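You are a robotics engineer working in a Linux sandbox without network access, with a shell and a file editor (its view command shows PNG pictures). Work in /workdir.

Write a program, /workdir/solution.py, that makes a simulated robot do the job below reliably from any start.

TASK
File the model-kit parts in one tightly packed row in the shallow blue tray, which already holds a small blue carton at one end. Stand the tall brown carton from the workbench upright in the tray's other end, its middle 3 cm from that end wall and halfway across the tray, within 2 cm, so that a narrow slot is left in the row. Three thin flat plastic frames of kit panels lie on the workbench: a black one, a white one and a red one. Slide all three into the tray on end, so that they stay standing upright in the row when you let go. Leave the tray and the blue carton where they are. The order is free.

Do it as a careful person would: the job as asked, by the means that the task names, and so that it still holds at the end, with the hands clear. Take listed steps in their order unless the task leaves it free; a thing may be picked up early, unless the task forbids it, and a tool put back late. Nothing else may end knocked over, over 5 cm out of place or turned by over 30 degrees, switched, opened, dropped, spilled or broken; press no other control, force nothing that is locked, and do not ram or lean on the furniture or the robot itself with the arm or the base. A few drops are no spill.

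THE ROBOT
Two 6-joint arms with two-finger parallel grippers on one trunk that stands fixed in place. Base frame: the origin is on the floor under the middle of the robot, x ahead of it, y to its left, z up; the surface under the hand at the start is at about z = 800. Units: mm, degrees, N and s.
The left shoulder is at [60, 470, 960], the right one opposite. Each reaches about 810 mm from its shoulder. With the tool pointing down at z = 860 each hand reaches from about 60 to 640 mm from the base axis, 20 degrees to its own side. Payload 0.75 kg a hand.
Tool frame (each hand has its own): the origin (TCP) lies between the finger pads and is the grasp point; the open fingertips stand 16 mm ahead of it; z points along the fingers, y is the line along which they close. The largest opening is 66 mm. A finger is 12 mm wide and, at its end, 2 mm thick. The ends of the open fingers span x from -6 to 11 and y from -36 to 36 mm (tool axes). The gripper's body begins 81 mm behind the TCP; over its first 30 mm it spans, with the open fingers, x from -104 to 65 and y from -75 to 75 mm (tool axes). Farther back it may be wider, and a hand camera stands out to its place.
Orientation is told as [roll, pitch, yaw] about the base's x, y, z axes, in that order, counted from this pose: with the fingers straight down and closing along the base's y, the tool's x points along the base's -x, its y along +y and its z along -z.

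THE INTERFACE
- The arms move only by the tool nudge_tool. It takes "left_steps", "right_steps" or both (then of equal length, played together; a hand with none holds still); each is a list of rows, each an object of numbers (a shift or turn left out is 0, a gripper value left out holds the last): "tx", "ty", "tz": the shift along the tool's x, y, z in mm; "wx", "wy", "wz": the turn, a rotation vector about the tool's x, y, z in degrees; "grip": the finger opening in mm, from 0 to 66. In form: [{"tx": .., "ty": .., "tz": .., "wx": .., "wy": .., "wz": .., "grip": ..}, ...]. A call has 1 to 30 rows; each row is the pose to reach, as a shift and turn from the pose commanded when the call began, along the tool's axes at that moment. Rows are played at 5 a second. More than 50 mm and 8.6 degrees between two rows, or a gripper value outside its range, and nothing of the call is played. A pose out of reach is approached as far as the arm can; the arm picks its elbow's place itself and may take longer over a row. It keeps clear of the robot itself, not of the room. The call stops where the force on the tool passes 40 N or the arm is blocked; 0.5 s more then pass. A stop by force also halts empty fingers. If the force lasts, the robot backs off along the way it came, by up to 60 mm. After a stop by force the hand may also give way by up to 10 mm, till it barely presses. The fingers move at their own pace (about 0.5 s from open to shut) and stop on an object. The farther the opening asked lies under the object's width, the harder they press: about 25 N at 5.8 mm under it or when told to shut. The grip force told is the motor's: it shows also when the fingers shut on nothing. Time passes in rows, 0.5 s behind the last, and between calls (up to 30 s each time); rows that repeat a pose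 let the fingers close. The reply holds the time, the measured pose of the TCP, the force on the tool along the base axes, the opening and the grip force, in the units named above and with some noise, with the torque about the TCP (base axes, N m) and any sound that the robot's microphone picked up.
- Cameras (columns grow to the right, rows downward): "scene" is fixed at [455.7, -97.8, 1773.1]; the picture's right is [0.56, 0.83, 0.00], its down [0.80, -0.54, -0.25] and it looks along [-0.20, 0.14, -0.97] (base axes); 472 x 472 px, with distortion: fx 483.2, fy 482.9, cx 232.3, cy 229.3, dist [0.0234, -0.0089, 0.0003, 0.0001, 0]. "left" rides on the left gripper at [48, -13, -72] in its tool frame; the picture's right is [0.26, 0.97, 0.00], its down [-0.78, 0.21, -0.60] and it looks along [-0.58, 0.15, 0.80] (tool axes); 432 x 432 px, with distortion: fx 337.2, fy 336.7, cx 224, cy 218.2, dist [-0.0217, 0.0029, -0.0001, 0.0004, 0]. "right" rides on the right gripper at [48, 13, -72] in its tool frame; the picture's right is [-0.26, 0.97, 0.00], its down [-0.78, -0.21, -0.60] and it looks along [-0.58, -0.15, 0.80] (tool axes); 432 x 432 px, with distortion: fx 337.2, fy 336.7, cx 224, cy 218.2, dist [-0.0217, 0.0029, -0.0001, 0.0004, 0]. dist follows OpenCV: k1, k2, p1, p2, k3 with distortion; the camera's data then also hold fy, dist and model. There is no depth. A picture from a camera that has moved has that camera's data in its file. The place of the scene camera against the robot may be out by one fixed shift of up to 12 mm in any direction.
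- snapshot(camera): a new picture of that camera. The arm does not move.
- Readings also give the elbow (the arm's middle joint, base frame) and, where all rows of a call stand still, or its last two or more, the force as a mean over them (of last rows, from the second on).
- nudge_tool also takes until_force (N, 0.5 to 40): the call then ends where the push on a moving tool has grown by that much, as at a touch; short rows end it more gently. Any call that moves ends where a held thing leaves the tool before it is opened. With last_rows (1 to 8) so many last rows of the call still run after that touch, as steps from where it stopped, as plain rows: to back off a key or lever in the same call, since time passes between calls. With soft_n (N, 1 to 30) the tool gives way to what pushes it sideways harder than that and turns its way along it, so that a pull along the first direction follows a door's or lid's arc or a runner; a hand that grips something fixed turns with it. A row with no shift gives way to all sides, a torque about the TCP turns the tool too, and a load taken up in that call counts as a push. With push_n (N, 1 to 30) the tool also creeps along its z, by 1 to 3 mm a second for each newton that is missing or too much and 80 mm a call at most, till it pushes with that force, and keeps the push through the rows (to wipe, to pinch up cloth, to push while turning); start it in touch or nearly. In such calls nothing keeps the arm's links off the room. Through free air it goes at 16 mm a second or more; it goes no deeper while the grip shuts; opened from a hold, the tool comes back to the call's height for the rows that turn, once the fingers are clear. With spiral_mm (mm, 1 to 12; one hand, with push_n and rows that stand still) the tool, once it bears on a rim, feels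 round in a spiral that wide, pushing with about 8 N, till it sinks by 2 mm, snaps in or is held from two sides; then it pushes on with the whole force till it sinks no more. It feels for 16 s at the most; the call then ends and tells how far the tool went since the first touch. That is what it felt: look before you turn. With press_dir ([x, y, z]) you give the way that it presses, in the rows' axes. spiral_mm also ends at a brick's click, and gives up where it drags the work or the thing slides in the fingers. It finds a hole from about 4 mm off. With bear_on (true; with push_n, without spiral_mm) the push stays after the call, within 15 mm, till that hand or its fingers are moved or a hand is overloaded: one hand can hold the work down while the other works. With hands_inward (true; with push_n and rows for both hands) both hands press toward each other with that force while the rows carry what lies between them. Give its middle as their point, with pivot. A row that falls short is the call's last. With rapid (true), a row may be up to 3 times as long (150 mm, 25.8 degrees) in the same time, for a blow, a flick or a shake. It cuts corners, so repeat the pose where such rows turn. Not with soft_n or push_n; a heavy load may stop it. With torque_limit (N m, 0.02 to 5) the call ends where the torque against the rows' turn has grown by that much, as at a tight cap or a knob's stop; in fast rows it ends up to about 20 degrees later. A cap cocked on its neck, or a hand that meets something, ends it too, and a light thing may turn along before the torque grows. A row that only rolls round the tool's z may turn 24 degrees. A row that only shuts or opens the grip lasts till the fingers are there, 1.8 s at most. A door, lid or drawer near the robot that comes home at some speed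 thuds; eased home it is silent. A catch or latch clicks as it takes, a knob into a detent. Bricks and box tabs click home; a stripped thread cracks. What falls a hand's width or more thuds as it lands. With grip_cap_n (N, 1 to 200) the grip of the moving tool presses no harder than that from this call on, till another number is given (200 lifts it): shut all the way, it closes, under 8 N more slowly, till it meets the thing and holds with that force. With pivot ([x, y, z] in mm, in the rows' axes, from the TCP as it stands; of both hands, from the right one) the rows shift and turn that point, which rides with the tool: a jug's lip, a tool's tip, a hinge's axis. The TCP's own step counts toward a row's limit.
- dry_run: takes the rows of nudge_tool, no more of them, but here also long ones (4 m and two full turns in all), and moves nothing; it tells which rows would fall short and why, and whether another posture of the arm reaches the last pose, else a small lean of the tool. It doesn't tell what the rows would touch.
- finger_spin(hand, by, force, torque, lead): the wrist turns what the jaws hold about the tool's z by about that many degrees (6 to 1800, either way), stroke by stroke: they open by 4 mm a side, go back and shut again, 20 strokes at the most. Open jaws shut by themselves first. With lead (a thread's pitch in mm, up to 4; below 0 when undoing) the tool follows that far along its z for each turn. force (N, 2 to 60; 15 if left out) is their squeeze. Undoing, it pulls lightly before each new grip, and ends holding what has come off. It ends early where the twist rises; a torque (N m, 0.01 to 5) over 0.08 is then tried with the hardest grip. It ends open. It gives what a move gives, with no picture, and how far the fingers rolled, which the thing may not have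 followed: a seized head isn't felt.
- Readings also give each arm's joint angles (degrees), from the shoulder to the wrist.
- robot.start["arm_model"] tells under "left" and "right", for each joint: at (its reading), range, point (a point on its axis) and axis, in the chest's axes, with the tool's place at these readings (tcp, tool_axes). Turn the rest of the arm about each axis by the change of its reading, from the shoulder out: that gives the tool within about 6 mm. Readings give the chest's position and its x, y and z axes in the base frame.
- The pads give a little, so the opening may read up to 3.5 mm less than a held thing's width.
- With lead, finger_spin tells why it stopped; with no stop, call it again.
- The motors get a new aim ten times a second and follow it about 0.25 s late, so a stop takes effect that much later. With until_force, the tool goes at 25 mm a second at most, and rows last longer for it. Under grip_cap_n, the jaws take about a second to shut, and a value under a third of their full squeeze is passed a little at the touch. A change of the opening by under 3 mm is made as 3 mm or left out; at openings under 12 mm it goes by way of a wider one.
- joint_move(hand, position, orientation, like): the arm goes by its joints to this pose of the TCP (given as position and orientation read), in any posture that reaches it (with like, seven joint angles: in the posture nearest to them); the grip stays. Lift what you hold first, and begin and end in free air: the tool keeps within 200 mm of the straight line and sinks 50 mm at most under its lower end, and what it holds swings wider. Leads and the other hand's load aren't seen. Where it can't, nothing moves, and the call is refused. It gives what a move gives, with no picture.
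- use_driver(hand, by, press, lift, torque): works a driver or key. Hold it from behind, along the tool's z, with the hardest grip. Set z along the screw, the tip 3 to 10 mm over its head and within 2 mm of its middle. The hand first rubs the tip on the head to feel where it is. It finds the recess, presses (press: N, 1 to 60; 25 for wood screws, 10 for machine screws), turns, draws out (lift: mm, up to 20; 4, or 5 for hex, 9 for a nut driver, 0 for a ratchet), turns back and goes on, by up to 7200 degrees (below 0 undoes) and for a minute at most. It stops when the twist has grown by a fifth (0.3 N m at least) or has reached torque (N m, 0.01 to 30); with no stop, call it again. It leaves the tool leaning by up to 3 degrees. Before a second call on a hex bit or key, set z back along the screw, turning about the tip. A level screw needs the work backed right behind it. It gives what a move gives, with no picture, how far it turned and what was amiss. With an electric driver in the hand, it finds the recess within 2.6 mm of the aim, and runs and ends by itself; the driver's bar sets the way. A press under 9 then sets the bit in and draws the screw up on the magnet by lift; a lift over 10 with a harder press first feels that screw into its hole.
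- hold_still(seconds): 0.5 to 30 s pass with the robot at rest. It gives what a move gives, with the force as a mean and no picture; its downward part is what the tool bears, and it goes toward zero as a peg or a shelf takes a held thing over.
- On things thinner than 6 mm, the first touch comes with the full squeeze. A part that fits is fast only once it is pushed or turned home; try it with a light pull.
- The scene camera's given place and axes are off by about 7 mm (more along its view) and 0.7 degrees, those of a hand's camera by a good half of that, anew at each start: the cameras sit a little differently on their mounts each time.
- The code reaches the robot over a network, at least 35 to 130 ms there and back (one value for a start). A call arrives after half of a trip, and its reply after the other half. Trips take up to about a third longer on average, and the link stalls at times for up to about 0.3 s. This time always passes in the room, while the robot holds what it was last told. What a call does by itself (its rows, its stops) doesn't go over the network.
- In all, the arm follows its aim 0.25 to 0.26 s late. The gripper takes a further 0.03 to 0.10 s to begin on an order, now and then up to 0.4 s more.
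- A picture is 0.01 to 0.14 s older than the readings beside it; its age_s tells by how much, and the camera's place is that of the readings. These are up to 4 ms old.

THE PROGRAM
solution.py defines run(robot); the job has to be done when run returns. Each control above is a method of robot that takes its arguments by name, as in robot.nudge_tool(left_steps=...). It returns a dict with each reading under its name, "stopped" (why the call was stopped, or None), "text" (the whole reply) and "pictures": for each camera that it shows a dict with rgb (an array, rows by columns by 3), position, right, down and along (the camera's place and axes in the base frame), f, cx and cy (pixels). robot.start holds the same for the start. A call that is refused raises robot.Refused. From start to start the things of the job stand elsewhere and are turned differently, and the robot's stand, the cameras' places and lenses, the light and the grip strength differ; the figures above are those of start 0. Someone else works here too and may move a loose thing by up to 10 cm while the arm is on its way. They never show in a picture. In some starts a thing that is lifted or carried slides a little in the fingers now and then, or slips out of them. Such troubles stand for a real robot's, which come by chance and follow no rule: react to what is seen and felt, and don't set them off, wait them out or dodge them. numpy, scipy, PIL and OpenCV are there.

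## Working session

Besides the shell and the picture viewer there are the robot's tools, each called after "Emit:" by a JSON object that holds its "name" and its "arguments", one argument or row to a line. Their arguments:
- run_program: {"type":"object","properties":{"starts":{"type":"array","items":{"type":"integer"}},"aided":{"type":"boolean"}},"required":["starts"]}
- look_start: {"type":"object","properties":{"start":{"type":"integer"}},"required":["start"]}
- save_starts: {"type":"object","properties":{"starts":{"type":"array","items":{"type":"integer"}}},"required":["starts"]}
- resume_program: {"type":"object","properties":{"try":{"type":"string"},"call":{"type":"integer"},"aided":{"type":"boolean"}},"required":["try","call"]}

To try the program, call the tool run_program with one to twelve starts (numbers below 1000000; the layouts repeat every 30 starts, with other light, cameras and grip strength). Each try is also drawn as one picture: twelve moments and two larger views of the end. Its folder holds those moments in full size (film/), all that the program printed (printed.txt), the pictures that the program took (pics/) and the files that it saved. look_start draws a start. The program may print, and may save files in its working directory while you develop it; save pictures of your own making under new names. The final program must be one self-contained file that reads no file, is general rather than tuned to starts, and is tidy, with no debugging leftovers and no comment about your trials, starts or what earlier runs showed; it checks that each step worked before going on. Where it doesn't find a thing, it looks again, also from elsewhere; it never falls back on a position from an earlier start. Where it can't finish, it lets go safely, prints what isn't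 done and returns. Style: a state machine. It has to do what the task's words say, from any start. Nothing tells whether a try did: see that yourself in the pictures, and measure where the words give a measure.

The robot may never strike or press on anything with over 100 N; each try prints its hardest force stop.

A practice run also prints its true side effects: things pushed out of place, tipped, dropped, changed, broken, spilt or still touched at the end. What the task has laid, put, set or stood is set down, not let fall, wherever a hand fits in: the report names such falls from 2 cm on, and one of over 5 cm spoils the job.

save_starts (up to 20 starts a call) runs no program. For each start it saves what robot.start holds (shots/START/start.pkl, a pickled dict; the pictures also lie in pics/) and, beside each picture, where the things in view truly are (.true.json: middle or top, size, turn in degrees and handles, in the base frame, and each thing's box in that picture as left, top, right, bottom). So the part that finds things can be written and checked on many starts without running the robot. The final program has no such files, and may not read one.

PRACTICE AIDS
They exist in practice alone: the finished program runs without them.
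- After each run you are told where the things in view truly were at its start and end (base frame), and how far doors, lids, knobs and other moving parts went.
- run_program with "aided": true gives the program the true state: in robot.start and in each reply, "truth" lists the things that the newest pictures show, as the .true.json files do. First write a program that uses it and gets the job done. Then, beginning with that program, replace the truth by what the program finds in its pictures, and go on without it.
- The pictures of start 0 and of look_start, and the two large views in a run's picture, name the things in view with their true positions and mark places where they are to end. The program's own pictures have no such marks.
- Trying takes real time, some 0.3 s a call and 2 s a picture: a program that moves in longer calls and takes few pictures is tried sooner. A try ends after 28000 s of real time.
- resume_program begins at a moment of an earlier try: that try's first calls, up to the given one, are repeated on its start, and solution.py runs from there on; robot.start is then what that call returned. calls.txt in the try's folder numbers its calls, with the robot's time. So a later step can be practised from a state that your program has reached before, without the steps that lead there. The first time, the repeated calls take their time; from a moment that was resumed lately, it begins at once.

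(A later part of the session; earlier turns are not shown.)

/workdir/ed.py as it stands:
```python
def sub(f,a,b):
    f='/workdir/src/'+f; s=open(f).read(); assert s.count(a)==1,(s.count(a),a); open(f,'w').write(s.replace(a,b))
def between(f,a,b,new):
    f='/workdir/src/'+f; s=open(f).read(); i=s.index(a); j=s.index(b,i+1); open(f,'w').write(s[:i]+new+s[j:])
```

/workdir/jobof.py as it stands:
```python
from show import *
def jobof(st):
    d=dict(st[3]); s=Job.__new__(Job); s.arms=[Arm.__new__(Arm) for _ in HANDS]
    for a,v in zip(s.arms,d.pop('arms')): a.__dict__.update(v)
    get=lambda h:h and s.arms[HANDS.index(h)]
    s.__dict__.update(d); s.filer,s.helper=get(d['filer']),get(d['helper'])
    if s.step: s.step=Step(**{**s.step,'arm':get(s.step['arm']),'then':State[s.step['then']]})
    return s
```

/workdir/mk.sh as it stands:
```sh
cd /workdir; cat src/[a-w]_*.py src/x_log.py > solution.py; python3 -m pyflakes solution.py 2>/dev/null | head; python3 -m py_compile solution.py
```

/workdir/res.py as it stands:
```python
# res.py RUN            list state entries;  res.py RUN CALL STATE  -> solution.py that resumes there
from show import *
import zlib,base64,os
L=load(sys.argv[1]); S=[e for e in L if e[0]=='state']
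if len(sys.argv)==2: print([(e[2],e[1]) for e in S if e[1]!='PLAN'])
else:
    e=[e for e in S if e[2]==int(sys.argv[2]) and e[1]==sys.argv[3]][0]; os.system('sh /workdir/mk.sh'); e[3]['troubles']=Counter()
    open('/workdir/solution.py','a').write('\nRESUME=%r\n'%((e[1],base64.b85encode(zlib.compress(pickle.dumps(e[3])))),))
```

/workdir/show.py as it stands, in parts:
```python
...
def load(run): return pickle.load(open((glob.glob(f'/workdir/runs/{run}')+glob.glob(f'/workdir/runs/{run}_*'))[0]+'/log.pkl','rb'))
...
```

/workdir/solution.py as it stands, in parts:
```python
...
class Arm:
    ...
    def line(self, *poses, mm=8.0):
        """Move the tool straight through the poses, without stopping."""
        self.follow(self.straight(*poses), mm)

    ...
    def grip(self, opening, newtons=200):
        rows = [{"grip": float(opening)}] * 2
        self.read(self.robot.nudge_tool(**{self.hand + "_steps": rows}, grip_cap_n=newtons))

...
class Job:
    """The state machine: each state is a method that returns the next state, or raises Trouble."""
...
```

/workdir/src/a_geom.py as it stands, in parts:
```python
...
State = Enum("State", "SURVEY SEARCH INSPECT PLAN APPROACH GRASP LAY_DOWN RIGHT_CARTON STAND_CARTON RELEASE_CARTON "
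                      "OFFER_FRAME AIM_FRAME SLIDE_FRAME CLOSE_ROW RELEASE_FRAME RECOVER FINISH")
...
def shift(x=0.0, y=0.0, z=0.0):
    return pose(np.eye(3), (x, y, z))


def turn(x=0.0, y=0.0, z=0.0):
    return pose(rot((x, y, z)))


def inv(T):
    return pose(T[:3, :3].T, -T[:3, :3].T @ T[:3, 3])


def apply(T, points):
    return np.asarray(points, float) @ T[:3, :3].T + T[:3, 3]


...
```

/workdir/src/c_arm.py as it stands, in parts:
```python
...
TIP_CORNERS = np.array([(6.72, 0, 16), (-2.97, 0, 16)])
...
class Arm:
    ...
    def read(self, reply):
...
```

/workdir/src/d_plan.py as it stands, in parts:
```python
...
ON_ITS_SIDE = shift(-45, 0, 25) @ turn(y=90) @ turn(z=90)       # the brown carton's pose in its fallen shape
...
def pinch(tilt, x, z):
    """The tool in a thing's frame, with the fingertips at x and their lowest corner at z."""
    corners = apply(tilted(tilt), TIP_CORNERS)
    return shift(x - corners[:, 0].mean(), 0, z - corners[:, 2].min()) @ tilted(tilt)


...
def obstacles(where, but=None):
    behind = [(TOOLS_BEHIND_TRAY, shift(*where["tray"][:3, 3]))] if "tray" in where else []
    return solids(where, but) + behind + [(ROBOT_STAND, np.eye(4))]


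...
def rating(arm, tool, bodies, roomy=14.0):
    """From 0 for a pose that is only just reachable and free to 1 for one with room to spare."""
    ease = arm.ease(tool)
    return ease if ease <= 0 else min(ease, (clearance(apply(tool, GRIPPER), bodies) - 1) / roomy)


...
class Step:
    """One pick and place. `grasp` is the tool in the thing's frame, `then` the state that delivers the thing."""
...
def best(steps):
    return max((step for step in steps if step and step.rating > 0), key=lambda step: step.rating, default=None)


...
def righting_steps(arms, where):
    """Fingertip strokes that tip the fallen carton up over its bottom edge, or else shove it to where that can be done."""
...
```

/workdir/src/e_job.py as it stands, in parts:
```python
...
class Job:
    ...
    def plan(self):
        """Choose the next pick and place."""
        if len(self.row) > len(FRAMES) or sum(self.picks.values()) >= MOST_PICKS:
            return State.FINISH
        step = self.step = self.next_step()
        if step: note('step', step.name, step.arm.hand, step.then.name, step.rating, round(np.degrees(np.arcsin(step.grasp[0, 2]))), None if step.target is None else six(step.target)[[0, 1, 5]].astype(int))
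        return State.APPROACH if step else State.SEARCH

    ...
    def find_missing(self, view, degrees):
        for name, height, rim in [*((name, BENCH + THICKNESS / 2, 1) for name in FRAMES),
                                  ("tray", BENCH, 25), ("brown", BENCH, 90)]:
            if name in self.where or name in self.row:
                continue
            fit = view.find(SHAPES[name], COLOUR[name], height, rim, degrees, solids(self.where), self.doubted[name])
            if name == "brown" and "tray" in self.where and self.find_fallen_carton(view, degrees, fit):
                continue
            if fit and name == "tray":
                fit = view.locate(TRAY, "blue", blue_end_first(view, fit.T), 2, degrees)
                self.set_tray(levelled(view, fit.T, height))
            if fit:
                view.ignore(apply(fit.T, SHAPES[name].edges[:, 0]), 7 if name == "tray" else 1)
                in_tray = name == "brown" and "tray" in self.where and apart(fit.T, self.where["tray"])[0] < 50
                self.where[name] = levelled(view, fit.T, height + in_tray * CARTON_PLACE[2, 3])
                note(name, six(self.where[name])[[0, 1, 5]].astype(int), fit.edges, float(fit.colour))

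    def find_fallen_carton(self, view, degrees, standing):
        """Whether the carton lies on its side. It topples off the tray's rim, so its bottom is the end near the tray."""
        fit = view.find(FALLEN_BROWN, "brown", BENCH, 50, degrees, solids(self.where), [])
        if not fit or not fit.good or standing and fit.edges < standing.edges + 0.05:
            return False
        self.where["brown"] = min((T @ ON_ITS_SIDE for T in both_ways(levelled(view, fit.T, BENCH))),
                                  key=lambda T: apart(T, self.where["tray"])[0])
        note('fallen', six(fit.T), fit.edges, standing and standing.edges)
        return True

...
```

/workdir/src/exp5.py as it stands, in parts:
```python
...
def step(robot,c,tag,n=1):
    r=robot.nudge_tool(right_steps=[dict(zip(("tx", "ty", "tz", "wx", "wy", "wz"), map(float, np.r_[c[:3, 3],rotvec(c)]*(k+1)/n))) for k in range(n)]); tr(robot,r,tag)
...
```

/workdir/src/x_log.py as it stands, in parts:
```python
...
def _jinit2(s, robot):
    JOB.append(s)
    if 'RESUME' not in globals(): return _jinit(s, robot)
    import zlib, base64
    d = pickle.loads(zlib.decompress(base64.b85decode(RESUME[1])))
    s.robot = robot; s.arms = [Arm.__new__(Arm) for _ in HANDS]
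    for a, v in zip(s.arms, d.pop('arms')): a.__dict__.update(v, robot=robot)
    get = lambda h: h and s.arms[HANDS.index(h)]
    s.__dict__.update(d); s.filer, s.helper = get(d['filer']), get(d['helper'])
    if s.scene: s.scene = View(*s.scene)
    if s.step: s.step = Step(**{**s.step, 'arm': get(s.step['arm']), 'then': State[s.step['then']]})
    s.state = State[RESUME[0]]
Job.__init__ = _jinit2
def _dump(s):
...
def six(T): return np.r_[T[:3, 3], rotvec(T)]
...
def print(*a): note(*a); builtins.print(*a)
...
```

```bash
cd /workdir && cat > /tmp/e.py <<'E'
from ed import *
sub('e_job.py','''            if name == "brown" and "tray" in self.where and self.find_fallen_carton(view, degrees, fit):
                continue
''','''            if self.picks[name, State.STAND_CARTON] and self.find_fallen_carton(view, degrees, fit):
                continue
''')
sub('e_job.py','''        if not fit or not fit.good or standing and fit.edges < standing.edges + 0.05:
''','''        if not fit or "tray" not in self.where or fit.edges < max(0.8, standing.edges + 0.1 if standing else 0):
''')
sub('x_log.py','''    s.state = State[RESUME[0]]
''','''    s.state = State[RESUME[0]]; s.picks['brown', State.STAND_CARTON] = 1
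''')
E
PYTHONPATH=. python3 /tmp/e.py; sh mk.sh; cat dev.py | head -30; head -20 show.py
cat > t_right.py <<'E'
from jobof import *
np.set_printoptions(precision=1,suppress=True,linewidth=200)
for d in sorted(sum([glob.glob(f'/workdir/runs/{r}') for r in sys.argv[1:]],[])):
    L=pickle.load(open(d+'/log.pkl','rb')); o=''
    st=[e for e in L if e[0]=='state' and e[1]=='STAND_CARTON'][0]
    j=jobof(st); w=dict(j.where); tray=w['tray']
    for dy in (120,138,160):
        F=tray@shift(5,dy,0)@turn(z=92)
        o+=' |'
        for k in range(4):
            w['brown']=F@ON_ITS_SIDE
            s=best(righting_steps(j.arms,w))
            if not s: o+=' none'; break
            tip=len(s.target)>3
            o+=' %s%s%.2f'%(s.arm.hand[0],'T' if tip else 's',s.rating)
            if tip: break
            F=F@shift(45)
    print(d.split('start')[1],tray[:2,3].astype(int),o,flush=True)
E
OMP_NUM_THREADS=1 python3 t_right.py '02[12]_*'
```

```text
import pickle, json, glob, time, sys
for f in sorted(glob.glob('/workdir/src/[a-z]_*.py')):
    if not f.split('/')[-1].startswith(('x_','z_')): exec(compile(open(f).read(),f,'exec'))
from mont import mont
np.set_printoptions(precision=1,suppress=True,linewidth=200)
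def rpose(r,h): return pose(Rotation.from_euler('xyz', r[h+'_orientation'], degrees=True).as_matrix() @ FINGERS_DOWN, r[h+'_position'])
def draw(v,bodies,sc=1.5,label=''):
    im=cv2.resize(np.uint8(np.clip(v.rgb,0,255)),None,fx=sc,fy=sc,interpolation=cv2.INTER_CUBIC)
    for i,(sh,T) in enumerate(bodies):
        p,n,s,o=v.visible_edges(sh,T,[b for j,b in enumerate(bodies) if j!=i])
        for q,w in zip(v.project(apply(T,p)),o):
            cv2.circle(im,tuple(np.int32(((q+.5)*sc-.5)*16)),12,(0,255,0) if w>.5 else (255,0,255),-1,cv2.LINE_AA,4)
    cv2.putText(im,label,(4,16),0,.5,(0,0,0),3); cv2.putText(im,label,(4,16),0,.5,(255,255,255),1)
    return im
def true_poses(things):
    out={}
    things=[t for t in things if 'centre' in t]
    for t in things:
        c=t['centre']
        if 'ballast' in t['name']: out['brown']=shift(c[0],c[1],c[2]-45)@turn(z=t['yaw'])
        if 'diodes' in t['name']: out['blue']=shift(c[0],c[1],804)@turn(z=t['yaw']+90)
        if 'parts tray' in t['name']: out['tray']=shift(c[0],c[1],800)@turn(z=t['yaw']+90)
    fr=sorted([t for t in things if 'sprue' in t['name']],key=lambda t:t['centre'][1])
    for n,t in zip(('black','white','red'),fr): out[n]=shift(*t['centre'][:2],801.5)@turn(z=t['yaw']+90)
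    return out
def truth(i): return true_poses(json.load(open(f'/workdir/shots/{i%30}/pics/000_scene.true.json'))['things'])
def shot(i): return pickle.load(open(f'/workdir/shots/{i}/start.pkl','rb'))
def six(T): return np.r_[T[:3,3],rotvec(T)]
def note(*a): pass
from dev import *
def shp(n): return globals()[n] if isinstance(n,str) else Shape(n,4,clear_of_round_corners)
def load(run): return pickle.load(open((glob.glob(f'/workdir/runs/{run}')+glob.glob(f'/workdir/runs/{run}_*'))[0]+'/log.pkl','rb'))
def mkview(e):
    v=View(e[1]['picture'],e[2])
    if e[1]['mask']: v.mask_fingers(e[2]@e[1]['mask'][0],e[1]['mask'][1])
    return v
def pics(L):
    P=[]
    for e in L:
        if e[0]=='call' and e[1]=='snapshot': P.append([e[3]['pictures'][e[2]['camera']],[],e[4],e[3].get('truth')])
        if e[0]=='fit':
            for p in P:
                if p[0] is e[1]['picture']: p[1].append(e)
    return P
def text(L,fits=True):
    k=-1; out=[]; cur=''; n=0; scene=False
    for e in L:
        if e[0]=='call' and e[1]=='snapshot':
            out.append(cur); k+=1; n=e[4]; cur=f'#{k} c{n}'; scene=e[2]['camera']=='scene'
60 [403  -2]  | ls0.04 ls0.20 lT1.00 | ls0.20 ls0.31 lT1.00 | ls0.20 lT1.00
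61 [453   1]  | ls0.02 ls0.20 lT0.64 | ls0.20 ls0.31 lT0.95 | ls0.20 lT0.49
62 [396 -51]  | ls0.02 ls0.20 lT0.53 | ls0.20 ls0.31 lT0.95 | ls0.20 lT0.37
63 [400 -52]  | ls0.02 ls0.20 lT0.38 | ls0.20 ls0.31 lT0.90 | ls0.20 ls0.31 lT1.00
64 [413   3]  | ls0.03 ls0.20 lT1.00 | ls0.20 ls0.31 lT1.00 | ls0.20 lT1.00
65 [408 -56]  | ls0.02 ls0.20 ls0.31 lT1.00 | ls0.20 ls0.31 lT0.83 | ls0.20 ls0.31 lT1.00
66 [407 -43]  | ls0.02 ls0.20 lT0.50 | ls0.20 ls0.31 lT0.95 | ls0.20 lT0.35
67 [504 -53]  | none | ls0.15 ls0.31 ls0.31 ls0.31 | ls0.18 ls0.31 ls0.31 lT0.40
68 [412 -56]  | ls0.02 ls0.20 ls0.31 lT1.00 | ls0.20 ls0.31 lT0.75 | ls0.20 ls0.31 lT0.95
69 [446 -92]  | none | ls0.15 ls0.31 ls0.31 ls0.31 | ls0.18 ls0.31 ls0.31 lT0.77
70 [417 -49]  | ls0.02 ls0.20 ls0.31 lT1.00 | ls0.20 ls0.31 lT0.86 | ls0.20 ls0.31 lT1.00
71 [ 405 -102]  | rs0.02 rs0.20 ls0.31 lT0.45 | ls0.15 ls0.31 ls0.31 lT0.88 | rs0.20 ls0.31 ls0.31 lT1.00
72 [450 -44]  | ls0.02 ls0.20 ls0.31 lT0.90 | ls0.20 ls0.31 ls0.31 lT0.95 | ls0.20 ls0.31 lT0.79
73 [393 -95]  | rs0.02 ls0.20 ls0.31 lT0.81 | ls0.15 ls0.31 ls0.31 lT0.95 | ls0.20 ls0.31 lT0.67
74 [461   4]  | ls0.02 ls0.20 lT0.55 | ls0.20 ls0.31 lT0.95 | ls0.20 lT0.41
75 [410   2]  | ls0.02 ls0.20 lT1.00 | ls0.20 ls0.31 lT1.00 | ls0.20 lT1.00
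76 [450 -52]  | ls0.02 ls0.20 ls0.31 lT0.71 | ls0.16 ls0.31 ls0.31 lT0.90 | ls0.20 ls0.31 lT0.57
77 [387 -98]  | rs0.02 ls0.20 ls0.31 lT0.85 | ls0.15 ls0.31 ls0.31 lT0.95 | ls0.20 ls0.31 lT0.70
78 [446 -98]  | none | ls0.15 rs0.31 ls0.31 ls0.31 | ls0.18 ls0.31 ls0.31 lT0.71
79 [450   6]  | ls0.02 ls0.20 lT0.83 | ls0.20 ls0.31 lT1.00 | ls0.20 lT0.51
80 [413 -48]  | ls0.02 ls0.20 ls0.31 lT1.00 | ls0.20 ls0.31 lT0.90 | ls0.20 ls0.31 lT1.00
81 [409  -1]  | ls0.02 ls0.20 lT1.00 | ls0.20 ls0.31 lT1.00 | ls0.20 lT1.00
82 [392 -51]  | ls0.02 ls0.20 lT0.61 | ls0.20 ls0.31 lT0.95 | ls0.20 lT0.46
83 [ 410 -100]  | rs0.02 rs0.20 ls0.31 lT0.42 | ls0.15 ls0.31 ls0.31 lT0.85 | rs0.20 ls0.31 ls0.31 lT1.00
```

```bash
cd /workdir && python3 res.py 022_start82 38 SURVEY; tail -c 100 solution.py; sed -n 30,42p runs/022_start82/calls.txt | cut -c1-150
```

```text
E{$|g#U0p3tzjD`9&u6FQVa4{jaLwYU;b6hN`Qte;U0R3c{m5Js+wMMz4o6<M7{J4}5E>KdHU>X;mas`3U}NW0&gv{|_^-f(`')
30 68.4 s hold_still
31 68.5 s snapshot
32 70.1 s nudge_tool
33 72.1 s nudge_tool
34 73.9 s nudge_tool
35 76.1 s nudge_tool
36 77.1 s nudge_tool
37 78.5 s nudge_tool
38 80.4 s nudge_tool
39 84.7 s nudge_tool
40 87.5 s nudge_tool
41 91.7 s nudge_tool
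42 93.7 s nudge_tool
```

Emit:
{"name": "resume_program", "arguments": {
  "try": "022_start82",
  "call": 38,
  "aided": true
}}

```text
start 82: the program ran to its end; ended at 94 s after 5 calls; force stops 0; side effects: box ballast tipped; picture: runs/023_start82/film.png
truly, at the start (base frame, mm): box of model ballast middle [418.0, 92.0, 845.0], turned 0.0 degrees; parts tray top [400.0, -50.0, 804.0], turned -90.0 degrees; sprue of kit panels middle [310.0, -232.0, 801.0], turned 149.0 degrees; helping-hands stand middle [650.0, 36.0, 851.0], turned -92.0 degrees; sprue of kit panels middle [283.0, 22.0, 801.0], turned 28.0 degrees; sprue of kit panels middle [261.0, 197.0, 801.0], turned -37.0 degrees; box of model diodes middle [400.0, -80.0, 839.0], turned -90.0 degrees; parts tray middle [400.0, -50.0, 812.0], turned -90.0 degrees; magnifier middle [569.0, 34.0, 856.0], turned to -0.2 degrees (shut -5.0, open 95.0); notched model roof middle [570.0, 300.0, 810.0], turned -84.0 degrees; spare clamp pin middle [629.0, 119.0, 851.0], turned to -0.0 degrees (shut -50.0, open 50.0); spare-clamp wing nut middle [639.0, 119.0, 863.0], turned to -0.0 degrees (shut -180.0, open 90.0); stand cross bar middle [650.0, 47.0, 876.0], turned to -0.0 degrees (shut -60.0, open 60.0); bar wing nut middle [663.0, 54.0, 879.0], turned to -0.0 degrees (shut -180.0, open 90.0); small craft mat middle [554.0, -122.0, 803.0], turned -90.0 degrees; model entrance steps middle [530.0, 460.0, 806.0], turned -86.0 degrees
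truly, at the end (base frame, mm): box of model ballast middle [412.0, 88.0, 825.0], turned 6.0 degrees; parts tray top [399.0, -51.0, 804.0], turned -90.0 degrees; sprue of kit panels middle [310.0, -232.0, 801.0], turned 149.0 degrees; helping-hands stand middle [650.0, 36.0, 851.0], turned -92.0 degrees; sprue of kit panels middle [283.0, 22.0, 801.0], turned 28.0 degrees; sprue of kit panels middle [261.0, 197.0, 801.0], turned -37.0 degrees; model wall panel middle [410.0, -750.0, 801.0], turned -90.0 degrees; model entrance steps middle [530.0, 460.0, 806.0], turned -86.0 degrees; sponge middle [290.0, -830.0, 816.0]; wire spool middle [608.0, -729.0, 815.0], turned 60.0 degrees; soldering iron middle [702.0, 485.0, 842.0], turned -90.0 degrees
truly, parts that move: magnifier turns from -5 (shut) to 95 (open) degrees: -0.2 at the start, -0.2 to -0.2 on the way, -0.2 at the end; spare clamp pin turns from -50 (shut) to 50 (open) degrees: -0 at the start, -0 to -0 on the way, -0 at the end; spare-clamp wing nut turns from -180 (shut) to 90 (open) degrees: -0 at the start, -0 to -0 on the way, -0 at the end; stand cross bar turns from -60 (shut) to 60 (open) degrees: -0 at the start, -0 to -0 on the way, -0 at the end; bar wing nut turns from -180 (shut) to 90 (open) degrees: -0 at the start, -0 to -0 on the way, -0 at the end; clip arm turns from -60 (shut) to 60 (open) degrees: -0 at the start, -0 to -0 on the way, -0 at the end; crocodile clip turns from 0 (shut) to 26 (open) degrees: -0.1 at the start, -0.1 to -0.1 on the way, -0.1 at the end; pliers handle turns from 0 (shut) to 50 (open) degrees: 34 at the start, 34 to 34 on the way, 34 at the end
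[[0, 1, 5]].astype(int))
                                                                                                                                                                  ~~~^^^^^^^^^^^^^
  File "solution.py", line 1487, in six
    def six(T): return np.r_[T[:3, 3], rotvec(T)]
                                       ~~~~~~^^^
  File "solution.py", line 27, in rotvec
    return Rotation.from_matrix(matrix[:3, :3]).as_rotvec(degrees=True)
           ~~~~~~~~~~~~~~~~~~~~^^^^^^^^^^^^^^^^
  File "scipy/spatial/transform/_rotation.pyx", line 1128, in scipy.spatial.transform._rotation.Rotation.from_matrix
ValueError: Expected `matrix` to have shape (3, 3) or (N, 3, 3), got (3, 3, 4)
```

```bash
cd /workdir && cat > /tmp/e.py <<'E'
from ed import *
sub('e_job.py','''None if step.target is None else six(''','''None if np.ndim(step.target) != 2 else six(''')
E
PYTHONPATH=. python3 /tmp/e.py; python3 res.py 022_start82 38 SURVEY
```

```text
(no output)
```

Emit:
{"name": "resume_program", "arguments": {
  "try": "022_start82",
  "call": 38,
  "aided": true
}}

```text
start 82: the program ran to its end; ended at 1012 s after 411 calls; force stops 0; side effects: box ballast tipped; picture: runs/024_start82/film.png
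truly, at the start (base frame, mm): box of model ballast middle [418.0, 92.0, 845.0], turned 0.0 degrees; parts tray top [400.0, -50.0, 804.0], turned -90.0 degrees; sprue of kit panels middle [310.0, -232.0, 801.0], turned 149.0 degrees; helping-hands stand middle [650.0, 36.0, 851.0], turned -92.0 degrees; sprue of kit panels middle [283.0, 22.0, 801.0], turned 28.0 degrees; sprue of kit panels middle [261.0, 197.0, 801.0], turned -37.0 degrees; box of model diodes middle [400.0, -80.0, 839.0], turned -90.0 degrees; parts tray middle [400.0, -50.0, 812.0], turned -90.0 degrees; magnifier middle [569.0, 34.0, 856.0], turned to -0.2 degrees (shut -5.0, open 95.0); notched model roof middle [570.0, 300.0, 810.0], turned -84.0 degrees; spare clamp pin middle [629.0, 119.0, 851.0], turned to -0.0 degrees (shut -50.0, open 50.0); spare-clamp wing nut middle [639.0, 119.0, 863.0], turned to -0.0 degrees (shut -180.0, open 90.0); stand cross bar middle [650.0, 47.0, 876.0], turned to -0.0 degrees (shut -60.0, open 60.0); bar wing nut middle [663.0, 54.0, 879.0], turned to -0.0 degrees (shut -180.0, open 90.0); small craft mat middle [554.0, -122.0, 803.0], turned -90.0 degrees; model entrance steps middle [530.0, 460.0, 806.0], turned -86.0 degrees
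truly, at the end (base frame, mm): box of model ballast middle [448.0, 486.0, 825.0], turned -8.0 degrees; parts tray top [399.0, -51.0, 804.0], turned -90.0 degrees; sprue of kit panels middle [310.0, -232.0, 801.0], turned 149.0 degrees; helping-hands stand middle [650.0, 36.0, 851.0], turned -92.0 degrees; sprue of kit panels middle [283.0, 22.0, 801.0], turned 28.0 degrees; sprue of kit panels middle [261.0, 197.0, 801.0], turned -37.0 degrees; model wall panel middle [410.0, -750.0, 801.0], turned -90.0 degrees; model entrance steps middle [530.0, 460.0, 806.0], turned -86.0 degrees; wire spool middle [530.0, 716.0, 815.0], turned 10.0 degrees; sponge middle [290.0, -830.0, 816.0]; cotton rag middle [353.0, 828.0, 801.0], its own corners [[246.0, 925.0, 801.0], [254.0, 727.0, 801.0], [453.0, 735.0, 801.0], [445.0, 932.0, 801.0]], 100% lying open; wire spool middle [542.0, 780.0, 815.0], turned -90.0 degrees; wire spool middle [608.0, -729.0, 815.0], turned 60.0 degrees
truly, parts that move: magnifier turns from -5 (shut) to 95 (open) degrees: -0.2 at the start, -0.2 to -0.2 on the way, -0.2 at the end; spare clamp pin turns from -50 (shut) to 50 (open) degrees: -0 at the start, -0 to -0 on the way, -0 at the end; spare-clamp wing nut turns from -180 (shut) to 90 (open) degrees: -0 at the start, -0 to -0 on the way, -0 at the end; stand cross bar turns from -60 (shut) to 60 (open) degrees: -0 at the start, -0 to -0 on the way, -0 at the end; bar wing nut turns from -180 (shut) to 90 (open) degrees: -0 at the start, -0 to -0 on the way, -0 at the end; magnifier wing nut turns from -180 (shut) to 90 (open) degrees: 0 at the start, 0 to 0 on the way, 0 at the end; clip wing nut turns from -180 (shut) to 90 (open) degrees: 0 at the start, 0 to 0 on the way, 0 at the end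; clip arm turns from -60 (shut) to 60 (open) degrees: -0 at the start, -0 to -0 on the way, -0 at the end
Not done. Missing from the row: brown, white, red, black
```

```bash
cd /workdir && python3 show.py 024_start82 | head -40 | cut -c1-330; cat tr.py
```

```text
 | SURVEY
#0 c5 | white [272 22 118] 1.00 1.00 | red [250 199 52] 0.99 0.92 | black [300 -233 58] 1.00 0.80 | fallen [403.4 89.7 801.6 0.1 -0. 96.1] 0.99 0.75 | PLAN | step brown left RIGHT_CARTON 0.23 0 None | APPROACH
#1 c9 <brown 0.97 0.81> | [-2.1 1.6 0.3]
#2 c12 <brown 0.95 0.80> | [-1.6 1.3 0.1] | miss [1.3 2.2 18.8 0.4 -0.3 -0.6]
#3 c15 <brown 0.90 0.85> | [-1.5 1.7 -0.4] | miss [1.2 -0.7 -3.6 0.1 -0. 0.1] | RIGHT_CARTON | SURVEY
#4 c24 | white [272 22 118] 1.00 1.00 | red [250 199 52] 0.99 0.93 | black [300 -233 58] 1.00 0.79 | fallen [402.8 135.5 800.6 0.4 -0.2 93.7] 0.99 0.89 | PLAN | step brown left RIGHT_CARTON 0.31 5 None | APPROACH
#5 c28 <brown 0.92 0.81> | [-1.3 1.6 0.3]
#6 c31 <brown 0.96 0.79> | [-0.3 1.8 -1.4] | miss [4. 1.8 16.3 0.6 -0.2 0.4]
#7 c34 <brown 0.95 0.87> | [0.1 2. -1.5] | miss [-0.2 -1. 0.1 -0.1 0.4 0.1] | RIGHT_CARTON | SURVEY
#8 c43 | white [272 22 118] 1.00 1.00 | red [250 199 52] 0.99 0.94 | black [300 -233 58] 1.00 0.79 | fallen [400.2 182.2 801.3 0.2 0. 94.7] 0.83 0.67 | PLAN | step brown left RIGHT_CARTON 0.95 10 None | APPROACH
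#9 c47 <brown 0.93 0.72> | [0.9 -0.9 -0.5]
#10 c50 <brown 0.96 0.79> | [-0.2 1.9 -1.2] | miss [4.1 0.3 15.2 -0.1 0.4 -0.1]
#11 c53 <brown 0.96 0.79> | [0. 1.9 -1.3] | miss [-0.8 -0.3 0.7 0.2 0.1 0. ] | RIGHT_CARTON | SURVEY
#12 c62 | white [272 22 118] 1.00 1.00 | red [250 199 52] 0.99 0.94 | black [300 -233 58] 1.00 0.79 | fallen [399.1 202.2 802.7 0. 0.1 93.2] 0.86 0.74 | PLAN | step brown left RIGHT_CARTON 1.00 10 None | APPROACH
#13 c66 <brown 0.92 0.67> | [1. -0.6 -0.6]
#14 c69 <brown 0.96 0.79> | [-0.1 1.7 -0.7] | miss [2.1 0.4 16.9 -0. 0.9 -0.1]
#15 c72 <brown 0.94 0.80> | [0. 1.9 -1. ] | miss [-0.7 -0.8 -0.1 -0.1 -0. 0.1] | RIGHT_CARTON | SURVEY
#16 c81 | white [272 22 118] 1.00 1.00 | red [250 199 52] 0.99 0.94 | black [300 -233 58] 1.00 0.79 | fallen [398.7 222.1 802.5 0. 0.2 91.8] 0.89 0.70 | PLAN | step brown left RIGHT_CARTON 1.00 10 None | APPROACH
#17 c85 <brown 0.91 0.67> | [0.4 -0.4 0. ]
#18 c88 <brown 0.99 0.79> | [-0.5 2.1 -0.8] | miss [3.8 -1.6 17.4 -0.2 0.7 0.1]
#19 c92 <brown 0.97 0.80> | [-0.3 2.2 -1. ] | miss [-0.7 -0.4 -0.5 0. 0.2 -0.1] | RIGHT_CARTON | SURVEY
#20 c101 | white [272 22 118] 1.00 1.00 | red [250 199 52] 0.99 0.94 | black [300 -233 58] 1.00 0.79 | fallen [398.5 235.2 801.4 -0. 0.3 91.3] 0.88 0.63 | PLAN | step brown left RIGHT_CARTON 1.00 10 None | APPROACH
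#21 c105 <brown 0.96 0.64> | [-0.2 1.8 0.7]
#22 c108 <brown 0.99 0.80> | [-0.1 1.5 -0.5] | miss [0.8 -0.1 16.9 0.1 0.9 0.3]
#23 c111 <brown 0.99 0.80> | [0.1 1.7 -1. ] | miss [-1.2 0.4 0.8 -0.1 0.3 -0.2] | RIGHT_CARTON | SURVEY
#24 c120 | white [272 22 118] 1.00 1.00 | red [250 199 52] 0.99 0.94 | black [300 -233 58] 1.00 0.80 | fallen [398.4 251.1 800.6 -0.1 0.1 90.3] 0.89 0.71 | PLAN | step brown left RIGHT_CARTON 1.00 10 None | APPROACH
#25 c124 <brown 0.92 0.64> | [-0.3 2.3 0.6]
#26 c127 <brown 0.99 0.80> | [-0.3 1.7 -0.7] | miss [2.3 -0.6 18.4 -0.3 0.6 -0. ]
#27 c130 <brown 1.00 0.80> | [0.1 1.6 -0.6] | miss [0.1 -0.8 -0.4 -0.1 0.5 0. ] | RIGHT_CARTON | SURVEY
#28 c139 | white [272 22 118] 1.00 1.00 | red [250 199 52] 0.99 0.93 | black [300 -233 58] 1.00 0.80 | fallen [398.9 267.9 800.8 -0. 0.1 89.6] 0.89 0.65 | PLAN | step brown left RIGHT_CARTON 1.00 10 None | APPROACH
#29 c142 <brown 0.91 0.69> | [-0.3 -0.3 0.1]
#30 c145 <brown 0.99 0.80> | [-0.4 2. -0.5] | miss [2. -1.1 17.6 -0.2 0.8 0.3]
#31 c148 <brown 1.00 0.81> | [-0.1 1.7 -0.8] | miss [0.7 -0.4 0.6 0.1 0. 0.5] | RIGHT_CARTON | SURVEY
#32 c157 | white [272 22 118] 1.00 1.00 | red [250 199 52] 0.99 0.93 | black [300 -233 58] 1.00 0.79 | fallen [398.3 283.8 801.7 -0.1 0. 89.4] 0.90 0.69 | PLAN | step brown left RIGHT_CARTON 1.00 10 None | APPROACH
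#33 c160 <brown 0.93 0.64> | [-0.5 2.5 0.7]
#34 c163 <brown 1.00 0.80> | [-0.5 1.8 -0.4] | miss [2.7 0.6 17.5 0.1 0.5 0.5]
#35 c166 <brown 0.98 0.81> | [-0.3 2. -0.5] | miss [-0.5 -0.7 -0.5 0.2 0.3 0.1] | RIGHT_CARTON | SURVEY
#36 c175 | white [272 22 118] 1.00 1.00 | red [250 199 52] 0.99 0.92 | black [300 -233 58] 1.00 0.79 | fallen [398. 299.6 800.9 0.1 0.1 89.2] 0.88 0.75 | PLAN | step brown left RIGHT_CARTON 1.00 10 None | APPROACH
#37 c178 <brown 0.91 0.62> | [-1. -0. 0.4]
#38 c181 <brown 0.99 0.79> | [-1.3 1.9 -0.3] | miss [0.5 0.6 18. -0.2 0.9 -0.4]
from show import *
L=load(sys.argv[1]); a,b=int(sys.argv[2]),int(sys.argv[3]); last={}; k=-1
for e in L:
    if e[0]=='call':
        if e[1]=='snapshot': k+=1
        if not a<=k<=b: continue
        r=e[3]; o=''
        if e[1]=='nudge_tool':
            key=[x for x in e[2] if 'steps' in x][0]; h=key[:-6]
            if 'grip' in e[2][key][0]: o+=f" grip {e[2][key][0]['grip']} -> {r[h+'_finger_gap']} {r[h+'_finger_force']}N"
            extra=[l for l in r['text'].split('\n') if not l.startswith(('time','left_','right_','chest','left joints','right joints','truth'))]
            if extra: o+=' '+str(extra)[:200]
        if e[1]=='snapshot':
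          for t in r.get('truth',[]):
            if 'centre' not in t: continue
            n={'box of model ballast':'B','box of model diodes':'D','parts tray':'T'}.get(t['name'],'f'); v=(n,*[int(x) for x in t['centre']],int(t['yaw']),t['tilt'])
            if v not in last: last[v]=1; o+=' '+' '.join(map(str,v))+';'
        if o: print(f'#{k} c{e[4]}',o)
```

```bash
cd /workdir && cat > /tmp/a.py <<'E'
from jobof import *
L=load(sys.argv[1]); a,b=int(sys.argv[2]),int(sys.argv[3])
st=None
for e in L:
    if e[0]=='state' and e[2]<=a+1: st=e
j=jobof(st); arm=j.step.arm
for e in L:
    if e[0]=='call' and a<=e[4]<=b and e[1]!='snapshot':
        r=e[3]; arm.read(r)
        tips=apply(inv(j.step.source)@arm.tool,TIP_CORNERS)
        print(e[4],e[1],len(e[2].get(arm.hand+'_steps',[])),tips[0],tips[1],arm.force,[(apply(inv(j.step.source),t['centre']),t['tilt']) for t in r.get('truth',[]) if 'ballast' in t['name']])
E
PYTHONPATH=. python3 /tmp/a.py 024_start82 53 61;PYTHONPATH=. python3 /tmp/a.py 024_start82 72 80
```

```text
Traceback (most recent call last):
  File "/tmp/a.py", line 1, in <module>
    from jobof import *
  File "/workdir/jobof.py", line 1, in <module>
    from show import *
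  File "/workdir/show.py", line 1, in <module>
    from dev import *
  File "/workdir/dev.py", line 3, in <module>
    if not f.split('/')[-1].startswith(('x_','z_')): exec(compile(open(f).read(),f,'exec'))
                                                     ~~~~^^^^^^^^^^^^^^^^^^^^^^^^^^^^^^^^^^
  File "/workdir/src/a_geom.py", line 7, in <module>
    import cv2
ModuleNotFoundError: No module named 'cv2'
Traceback (most recent call last):
  File "/tmp/a.py", line 1, in <module>
    from jobof import *
  File "/workdir/jobof.py", line 1, in <module>
    from show import *
  File "/workdir/show.py", line 1, in <module>
    from dev import *
  File "/workdir/dev.py", line 3, in <module>
    if not f.split('/')[-1].startswith(('x_','z_')): exec(compile(open(f).read(),f,'exec'))
                                                     ~~~~^^^^^^^^^^^^^^^^^^^^^^^^^^^^^^^^^^
  File "/workdir/src/a_geom.py", line 7, in <module>
    import cv2
ModuleNotFoundError: No module named 'cv2'
```

```bash
cd /workdir && cp /tmp/a.py t_stroke.py; python3 t_stroke.py 024_start82 53 61; python3 t_stroke.py 024_start82 72 80
```

```text
54 nudge_tool 2 [-50.6  -0.5  64.8] [-41.4  -3.   66.4] [-10.8  11.2  -0.8] [(array([-4.2, -9.3, 25. ]), 90)]
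55 nudge_tool 18 [-62.    2.   48.5] [-52.7  -0.5  50. ] [-11.1  12.3   8.6] [(array([-12.1,  -8.6,  36. ]), 74)]
56 nudge_tool 18 [-98.9   3.9  18.3] [-89.7   1.4  20. ] [-15.9  20.4   0.7] [(array([15.8, -9.9, 25. ]), 90)]
57 nudge_tool 10 [-118.4    4.1   18.2] [-109.2    1.6   20. ] [-16.1  22.3  -0.4] [(array([15.8, -9.9, 25. ]), 90)]
58 nudge_tool 14 [-118.4    4.7  101. ] [-109.1    2.2  102.6] [-0.4  0.6 -7.7] [(array([15.8, -9.9, 25. ]), 90)]
59 nudge_tool 2 [-118.9    4.3  104.8] [-109.6    1.8  106.4] [ 17.5 -21.1   0.6] [(array([15.8, -9.9, 25. ]), 90)]
60 nudge_tool 18 [252.  -61.7 262.9] [257.5 -69.7 263.5] [17.4 -1.3  8.1] [(array([15.8, -9.9, 25. ]), 90)]
61 nudge_tool 9 [387.6  45.2 285.2] [389.8  35.9 286.5] [11.9  2.8  8.4] [(array([15.8, -9.9, 25. ]), 90)]
73 nudge_tool 2 [-51.1  -1.7  63.1] [-41.6  -1.7  64.7] [-10.4  10.   -0.9] [(array([-4.1, -9.3, 25. ]), 90)]
74 nudge_tool 18 [-63.8   0.6  48.1] [-54.2   0.6  49.7] [-11.5  10.8   9.6] [(array([-13.1,  -8.8,  36. ]), 73)]
75 nudge_tool 18 [-101.     1.9   18.1] [-91.5   1.8  19.8] [-15.1  17.7   0.2] [(array([15.9, -9.4, 25. ]), 90)]
76 nudge_tool 9 [-116.7    2.2   19.1] [-107.1    2.2   20.8] [-15.6  19.5  -0.5] [(array([15.9, -9.4, 25. ]), 90)]
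77 nudge_tool 14 [-116.8    3.2  101.2] [-107.3    3.2  102.9] [-0.3  3.2 -7.7] [(array([15.9, -9.4, 25. ]), 90)]
78 nudge_tool 2 [-118.1    3.1  103.7] [-108.6    3.1  105.3] [-0.8  3.4 -7.7] [(array([15.9, -9.4, 25. ]), 90)]
79 nudge_tool 18 [250.5 -39.5 262.9] [256.6 -47.1 263.4] [16.4 -1.   7.8] [(array([15.9, -9.4, 25. ]), 90)]
80 nudge_tool 8 [364.4  56.1 288.5] [366.8  46.8 289.8] [11.8  2.7  9.1] [(array([15.9, -9.4, 25. ]), 90)]
```

```bash
cd /workdir && head -3 runs/024_start82/calls.txt; sed -n 36,42p runs/024_start82/calls.txt; sed -n 88,96p runs/024_start82/calls.txt;  python3 res.py 024_start82 | cut -c1-400
python3 res.py 024_start82 53 RIGHT_CARTON; cat >> solution.py <<'E'
def _rc(self):
    global ROWS_PER_CALL
    ROWS_PER_CALL = 2
    arm = self.step.arm
    arm.grip(0, 10)
    arm.line(*self.step.target, mm=3)
    ROWS_PER_CALL = 18
    arm.line(shift(z=80) @ arm.tool)
    return State.FINISH
Job.right_carton = _rc
E
```

```text
1 4.6 s nudge_tool
2 8.8 s nudge_tool
3 9.7 s nudge_tool
36 77.1 s nudge_tool
37 78.5 s nudge_tool
38 80.4 s nudge_tool
39 84.8 s nudge_tool
40 87.6 s nudge_tool
41 91.8 s nudge_tool
42 93.8 s nudge_tool
88 192.8 s snapshot
89 194.1 s nudge_tool
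90 195.2 s hold_still
91 195.2 s snapshot
92 200.1 s nudge_tool
93 204.3 s nudge_tool
94 208.5 s nudge_tool
95 211.1 s nudge_tool
96 214.4 s nudge_tool
[(0, 'SURVEY'), (5, 'APPROACH'), (15, 'RIGHT_CARTON'), (21, 'SURVEY'), (24, 'APPROACH'), (34, 'RIGHT_CARTON'), (40, 'SURVEY'), (43, 'APPROACH'), (53, 'RIGHT_CARTON'), (59, 'SURVEY'), (62, 'APPROACH'), (72, 'RIGHT_CARTON'), (78, 'SURVEY'), (81, 'APPROACH'), (92, 'RIGHT_CARTON'), (98, 'SURVEY'), (101, 'APPROACH'), (111, 'RIGHT_CARTON'), (117, 'SURVEY'), (120, 'APPROACH'), (130, 'RIGHT_CARTON'), (136
```

Emit:
{"name": "resume_program", "arguments": {
  "try": "024_start82",
  "call": 91,
  "aided": true
}}

```text
start 82: the program ran to its end; ended at 233 s after 27 calls; force stops 0; side effects: box ballast tipped; picture: runs/025_start82/film.png
truly, at the start (base frame, mm): box of model ballast middle [418.0, 92.0, 845.0], turned 0.0 degrees; parts tray top [400.0, -50.0, 804.0], turned -90.0 degrees; sprue of kit panels middle [310.0, -232.0, 801.0], turned 149.0 degrees; helping-hands stand middle [650.0, 36.0, 851.0], turned -92.0 degrees; sprue of kit panels middle [283.0, 22.0, 801.0], turned 28.0 degrees; sprue of kit panels middle [261.0, 197.0, 801.0], turned -37.0 degrees; box of model diodes middle [400.0, -80.0, 839.0], turned -90.0 degrees; parts tray middle [400.0, -50.0, 812.0], turned -90.0 degrees; magnifier middle [569.0, 34.0, 856.0], turned to -0.2 degrees (shut -5.0, open 95.0); notched model roof middle [570.0, 300.0, 810.0], turned -84.0 degrees; spare clamp pin middle [629.0, 119.0, 851.0], turned to -0.0 degrees (shut -50.0, open 50.0); spare-clamp wing nut middle [639.0, 119.0, 863.0], turned to -0.0 degrees (shut -180.0, open 90.0); stand cross bar middle [650.0, 47.0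, 876.0], turned to -0.0 degrees (shut -60.0, open 60.0); bar wing nut middle [663.0, 54.0, 879.0], turned to -0.0 degrees (shut -180.0, open 90.0); small craft mat middle [554.0, -122.0, 803.0], turned -90.0 degrees; model entrance steps middle [530.0, 460.0, 806.0], turned -86.0 degrees
truly, at the end (base frame, mm): box of model ballast middle [409.0, 200.0, 825.0], turned 3.0 degrees; parts tray top [399.0, -51.0, 804.0], turned -90.0 degrees; sprue of kit panels middle [310.0, -232.0, 801.0], turned 149.0 degrees; helping-hands stand middle [650.0, 36.0, 851.0], turned -92.0 degrees; sprue of kit panels middle [283.0, 22.0, 801.0], turned 28.0 degrees; sprue of kit panels middle [261.0, 197.0, 801.0], turned -37.0 degrees; model wall panel middle [410.0, -750.0, 801.0], turned -90.0 degrees; model entrance steps middle [530.0, 460.0, 806.0], turned -86.0 degrees; wire spool middle [530.0, 716.0, 815.0], turned 10.0 degrees; sponge middle [290.0, -830.0, 816.0]; cotton rag middle [353.0, 828.0, 801.0], its own corners [[246.0, 925.0, 801.0], [254.0, 727.0, 801.0], [453.0, 735.0, 801.0], [445.0, 932.0, 801.0]], 100% lying open; wire spool middle [542.0, 780.0, 815.0], turned -90.0 degrees; wire spool middle [608.0, -729.0, 815.0], turned 60.0 degrees; soldering iron middle [702.0, 485.0, 842.0], turned -90.0 degrees
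truly, parts that move: magnifier turns from -5 (shut) to 95 (open) degrees: -0.2 at the start, -0.2 to -0.2 on the way, -0.2 at the end; spare clamp pin turns from -50 (shut) to 50 (open) degrees: -0 at the start, -0 to -0 on the way, -0 at the end; spare-clamp wing nut turns from -180 (shut) to 90 (open) degrees: -0 at the start, -0 to -0 on the way, -0 at the end; stand cross bar turns from -60 (shut) to 60 (open) degrees: -0 at the start, -0 to -0 on the way, -0 at the end; bar wing nut turns from -180 (shut) to 90 (open) degrees: -0 at the start, -0 to -0 on the way, -0 at the end; magnifier wing nut turns from -180 (shut) to 90 (open) degrees: 0 at the start, 0 to 0 on the way, 0 at the end; clip wing nut turns from -180 (shut) to 90 (open) degrees: 0 at the start, 0 to 0 on the way, 0 at the end; clip arm turns from -60 (shut) to 60 (open) degrees: -0 at the start, -0 to -0 on the way, -0 at the end
Not done. Missing from the row: brown, white, red, black
```

```bash
cd /workdir && python3 t_stroke.py 025_start82 0 26
```

```text
0 start 0 [-49.1   0.9  64.7] [-39.9  -1.5  66.4] [-9.6 11.6  2.1] [(array([-4.2, -9.3, 25. ]), 90)]
1 nudge_tool 2 [-50.6  -0.   64.7] [-41.3  -2.5  66.3] [-11.8  11.3  -0.9] [(array([-4.2, -9.3, 25. ]), 90)]
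2 nudge_tool 2 [-48.8   0.9  62.7] [-39.6  -1.6  64.4] [ 3.  -2.9  6.3] [(array([-4.2, -9.3, 25. ]), 90)]
3 nudge_tool 2 [-48.9   0.9  59.6] [-39.7  -1.6  61.3] [ 3.  -2.6  6.4] [(array([-4.2, -9.3, 25. ]), 90)]
4 nudge_tool 2 [-48.3   1.6  55. ] [-39.1  -0.9  56.6] [ 3.8 -3.2  5.5] [(array([-4.2, -9.3, 25. ]), 90)]
5 nudge_tool 2 [-47.7   2.4  50.5] [-38.5  -0.1  52.1] [-5.6  5.7  2.1] [(array([-4.2, -9.3, 25. ]), 90)]
6 nudge_tool 2 [-48.    2.3  50.1] [-38.8  -0.2  51.7] [ 2.9 -3.   8.5] [(array([-4.2, -9.3, 25. ]), 90)]
7 nudge_tool 2 [-49.6   1.8  49.7] [-40.3  -0.7  51.3] [ 5.1 -5.3 13. ] [(array([-5.2, -9.2, 26. ]), 88)]
8 nudge_tool 2 [-52.    1.8  49. ] [-42.7  -0.7  50.6] [ 6.3 -7.4 16.5] [(array([-6.2, -9.1, 28. ]), 86)]
9 nudge_tool 2 [-56.7   1.6  49. ] [-47.4  -0.9  50.6] [-11.8  13.    8.5] [(array([-9.1, -8.9, 32. ]), 80)]
10 nudge_tool 2 [-61.6   1.8  48.5] [-52.3  -0.7  50.1] [-11.6  13.7   8. ] [(array([-12.1,  -8.6,  36. ]), 75)]
11 nudge_tool 2 [-67.9   1.5  47.3] [-58.7  -0.9  48.8] [-11.8  11.5   7.9] [(array([-17.2,  -9.2,  40. ]), 67)]
12 nudge_tool 2 [-75.1   1.8  45.2] [-65.9  -0.7  46.7] [-11.1  10.5   6.7] [(array([-24.2,  -8.6,  45. ]), 58)]
13 nudge_tool 2 [-75.9   4.2  32.4] [-66.7   1.7  34.1] [-14.4  16.9   0.3] [(array([-25.2,  -8.5,  51. ]), 35)]
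14 nudge_tool 2 [-78.9   3.5  28.4] [-69.7   1.   30.1] [-14.2  18.2  -0.4] [(array([ 16.8, -10. ,  25. ]), 90)]
15 nudge_tool 2 [-83.    4.1  23.9] [-73.7   1.6  25.6] [-14.3  17.6   0.4] [(array([ 16.8, -10. ,  25. ]), 90)]
16 nudge_tool 2 [-86.5   3.8  19.8] [-77.2   1.4  21.4] [-14.8  16.5   0.4] [(array([ 16.8, -10. ,  25. ]), 90)]
17 nudge_tool 2 [-90.8   3.5  18. ] [-81.6   1.   19.6] [-14.3  19.3   1.1] [(array([ 16.8, -10. ,  25. ]), 90)]
18 nudge_tool 2 [-94.4   4.4  18.5] [-85.2   1.9  20.1] [-15.3  18.8  -0.7] [(array([ 16.8, -10. ,  25. ]), 90)]
19 nudge_tool 2 [-99.    3.8  18.3] [-89.8   1.3  20. ] [-14.8  19.4   0.2] [(array([ 16.8, -10. ,  25. ]), 90)]
20 nudge_tool 2 [-103.8    3.8   18.3] [-94.6   1.3  20. ] [-16.   19.4  -0.3] [(array([ 16.8, -10. ,  25. ]), 90)]
21 nudge_tool 2 [-107.6    3.3   18.2] [-98.4   0.8  19.9] [-16.4  19.6   0.9] [(array([ 16.8, -10. ,  25. ]), 90)]
22 nudge_tool 2 [-111.3    4.    18.6] [-102.1    1.5   20.3] [-16.   20.9   0.3] [(array([ 16.8, -10. ,  25. ]), 90)]
23 nudge_tool 2 [-114.3    3.6   18.5] [-105.1    1.1   20.2] [-16.4  21.5  -0.1] [(array([ 16.8, -10. ,  25. ]), 90)]
24 nudge_tool 2 [-117.7    3.8   17.9] [-108.5    1.3   19.5] [-16.7  22.6   0.2] [(array([ 16.8, -10. ,  25. ]), 90)]
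25 nudge_tool 14 [-119.2    3.6  100.6] [-110.     1.1  102.3] [-1.4  0.3 -8.2] [(array([ 16.8, -10. ,  25. ]), 90)]
26 nudge_tool 18 [253.4 -64.7 263.6] [258.9 -72.6 264.2] [17.7 -2.4  7.8] [(array([ 16.8, -10. ,  25. ]), 90)]
```

```bash
cd /workdir && cat > /tmp/e.py <<'E'
from ed import *
between('d_plan.py','def righting_steps','def filing_steps','''def righting_steps(arms, where):
    """Fingertip strokes that tip the fallen carton up over its bottom edge, or else shove it into the open."""
    fallen, bodies = where["brown"] @ inv(ON_ITS_SIDE), obstacles(where, "brown")
    tip_up = [(-44, 38), (-66, 36), (-73, 21), (-105, 19)], 1.0
    shove = [(-65, 35), (0, 35), (-10, 35)], 0.4
    options = [*product([tip_up], (-30, -15, 0, 15, 30), [10]), *product([shove], (-90, -70, 70, 90), (15, 30, 45))]
    for arm, ((stroke, worth), yaw, tilt) in product(arms, options):
        tools = [shift(x, 0, z) @ turn(z=yaw) @ pinch(tilt, 0, 0) for x, z in stroke]
        worst = min(rating(arm, fallen @ tool, bodies) for tool in tools)
        yield Step(worst * worth * (1 - abs(yaw) / 300), "brown", arm, fallen, tools[0], State.RIGHT_CARTON,
                   fallen @ tools)


''')
E
PYTHONPATH=. python3 /tmp/e.py; python3 res.py 022_start82 38 SURVEY
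```

```text
(no output)
```

Emit:
{"name": "resume_program", "arguments": {
  "try": "022_start82",
  "call": 38,
  "aided": true
}}

```text
start 82: the program ran to its end; ended at 1031 s after 448 calls; force stops 0; side effects: box ballast tipped; picture: runs/026_start82/film.png
truly, at the start (base frame, mm): box of model ballast middle [418.0, 92.0, 845.0], turned 0.0 degrees; parts tray top [400.0, -50.0, 804.0], turned -90.0 degrees; sprue of kit panels middle [310.0, -232.0, 801.0], turned 149.0 degrees; helping-hands stand middle [650.0, 36.0, 851.0], turned -92.0 degrees; sprue of kit panels middle [283.0, 22.0, 801.0], turned 28.0 degrees; sprue of kit panels middle [261.0, 197.0, 801.0], turned -37.0 degrees; box of model diodes middle [400.0, -80.0, 839.0], turned -90.0 degrees; parts tray middle [400.0, -50.0, 812.0], turned -90.0 degrees; magnifier middle [569.0, 34.0, 856.0], turned to -0.2 degrees (shut -5.0, open 95.0); notched model roof middle [570.0, 300.0, 810.0], turned -84.0 degrees; spare clamp pin middle [629.0, 119.0, 851.0], turned to -0.0 degrees (shut -50.0, open 50.0); spare-clamp wing nut middle [639.0, 119.0, 863.0], turned to -0.0 degrees (shut -180.0, open 90.0); stand cross bar middle [650.0, 47.0, 876.0], turned to -0.0 degrees (shut -60.0, open 60.0); bar wing nut middle [663.0, 54.0, 879.0], turned to -0.0 degrees (shut -180.0, open 90.0); small craft mat middle [554.0, -122.0, 803.0], turned -90.0 degrees; model entrance steps middle [530.0, 460.0, 806.0], turned -86.0 degrees
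truly, at the end (base frame, mm): box of model ballast middle [395.0, 465.0, 824.0], turned 6.0 degrees; parts tray top [399.0, -51.0, 804.0], turned -90.0 degrees; sprue of kit panels middle [310.0, -232.0, 801.0], turned 149.0 degrees; helping-hands stand middle [650.0, 36.0, 851.0], turned -92.0 degrees; sprue of kit panels middle [283.0, 22.0, 801.0], turned 28.0 degrees; sprue of kit panels middle [261.0, 197.0, 801.0], turned -37.0 degrees; model wall panel middle [410.0, -750.0, 801.0], turned -90.0 degrees; model entrance steps middle [530.0, 460.0, 806.0], turned -86.0 degrees; wire spool middle [530.0, 716.0, 815.0], turned 10.0 degrees; sponge middle [290.0, -830.0, 816.0]; cotton rag middle [353.0, 828.0, 801.0], its own corners [[246.0, 925.0, 801.0], [254.0, 727.0, 801.0], [453.0, 735.0, 801.0], [445.0, 932.0, 801.0]], 100% lying open; wire spool middle [542.0, 780.0, 815.0], turned -90.0 degrees; wire spool middle [608.0, -729.0, 815.0], turned 60.0 degrees
truly, parts that move: magnifier turns from -5 (shut) to 95 (open) degrees: -0.2 at the start, -0.2 to -0.2 on the way, -0.2 at the end; spare clamp pin turns from -50 (shut) to 50 (open) degrees: -0 at the start, -0 to -0 on the way, -0 at the end; spare-clamp wing nut turns from -180 (shut) to 90 (open) degrees: -0 at the start, -0 to -0 on the way, -0 at the end; stand cross bar turns from -60 (shut) to 60 (open) degrees: -0 at the start, -0 to -0 on the way, -0 at the end; bar wing nut turns from -180 (shut) to 90 (open) degrees: -0 at the start, -0 to -0 on the way, -0 at the end; magnifier wing nut turns from -180 (shut) to 90 (open) degrees: 0 at the start, 0 to 0 on the way, 0 at the end; clip wing nut turns from -180 (shut) to 90 (open) degrees: 0 at the start, 0 to 0 on the way, 0 at the end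; clip arm turns from -60 (shut) to 60 (open) degrees: -0 at the start, -0 to -0 on the way, -0 at the end
GRASP: the brown one is not between the fingers
GRASP: the brown one is not between the fingers
GRASP: the brown one is not between the fingers
APPROACH: the left camera does not show the brown one where it was
APPROACH: the left camera does not show the brown one where it was
Not done. Missing from the row: brown, white, red, black
```

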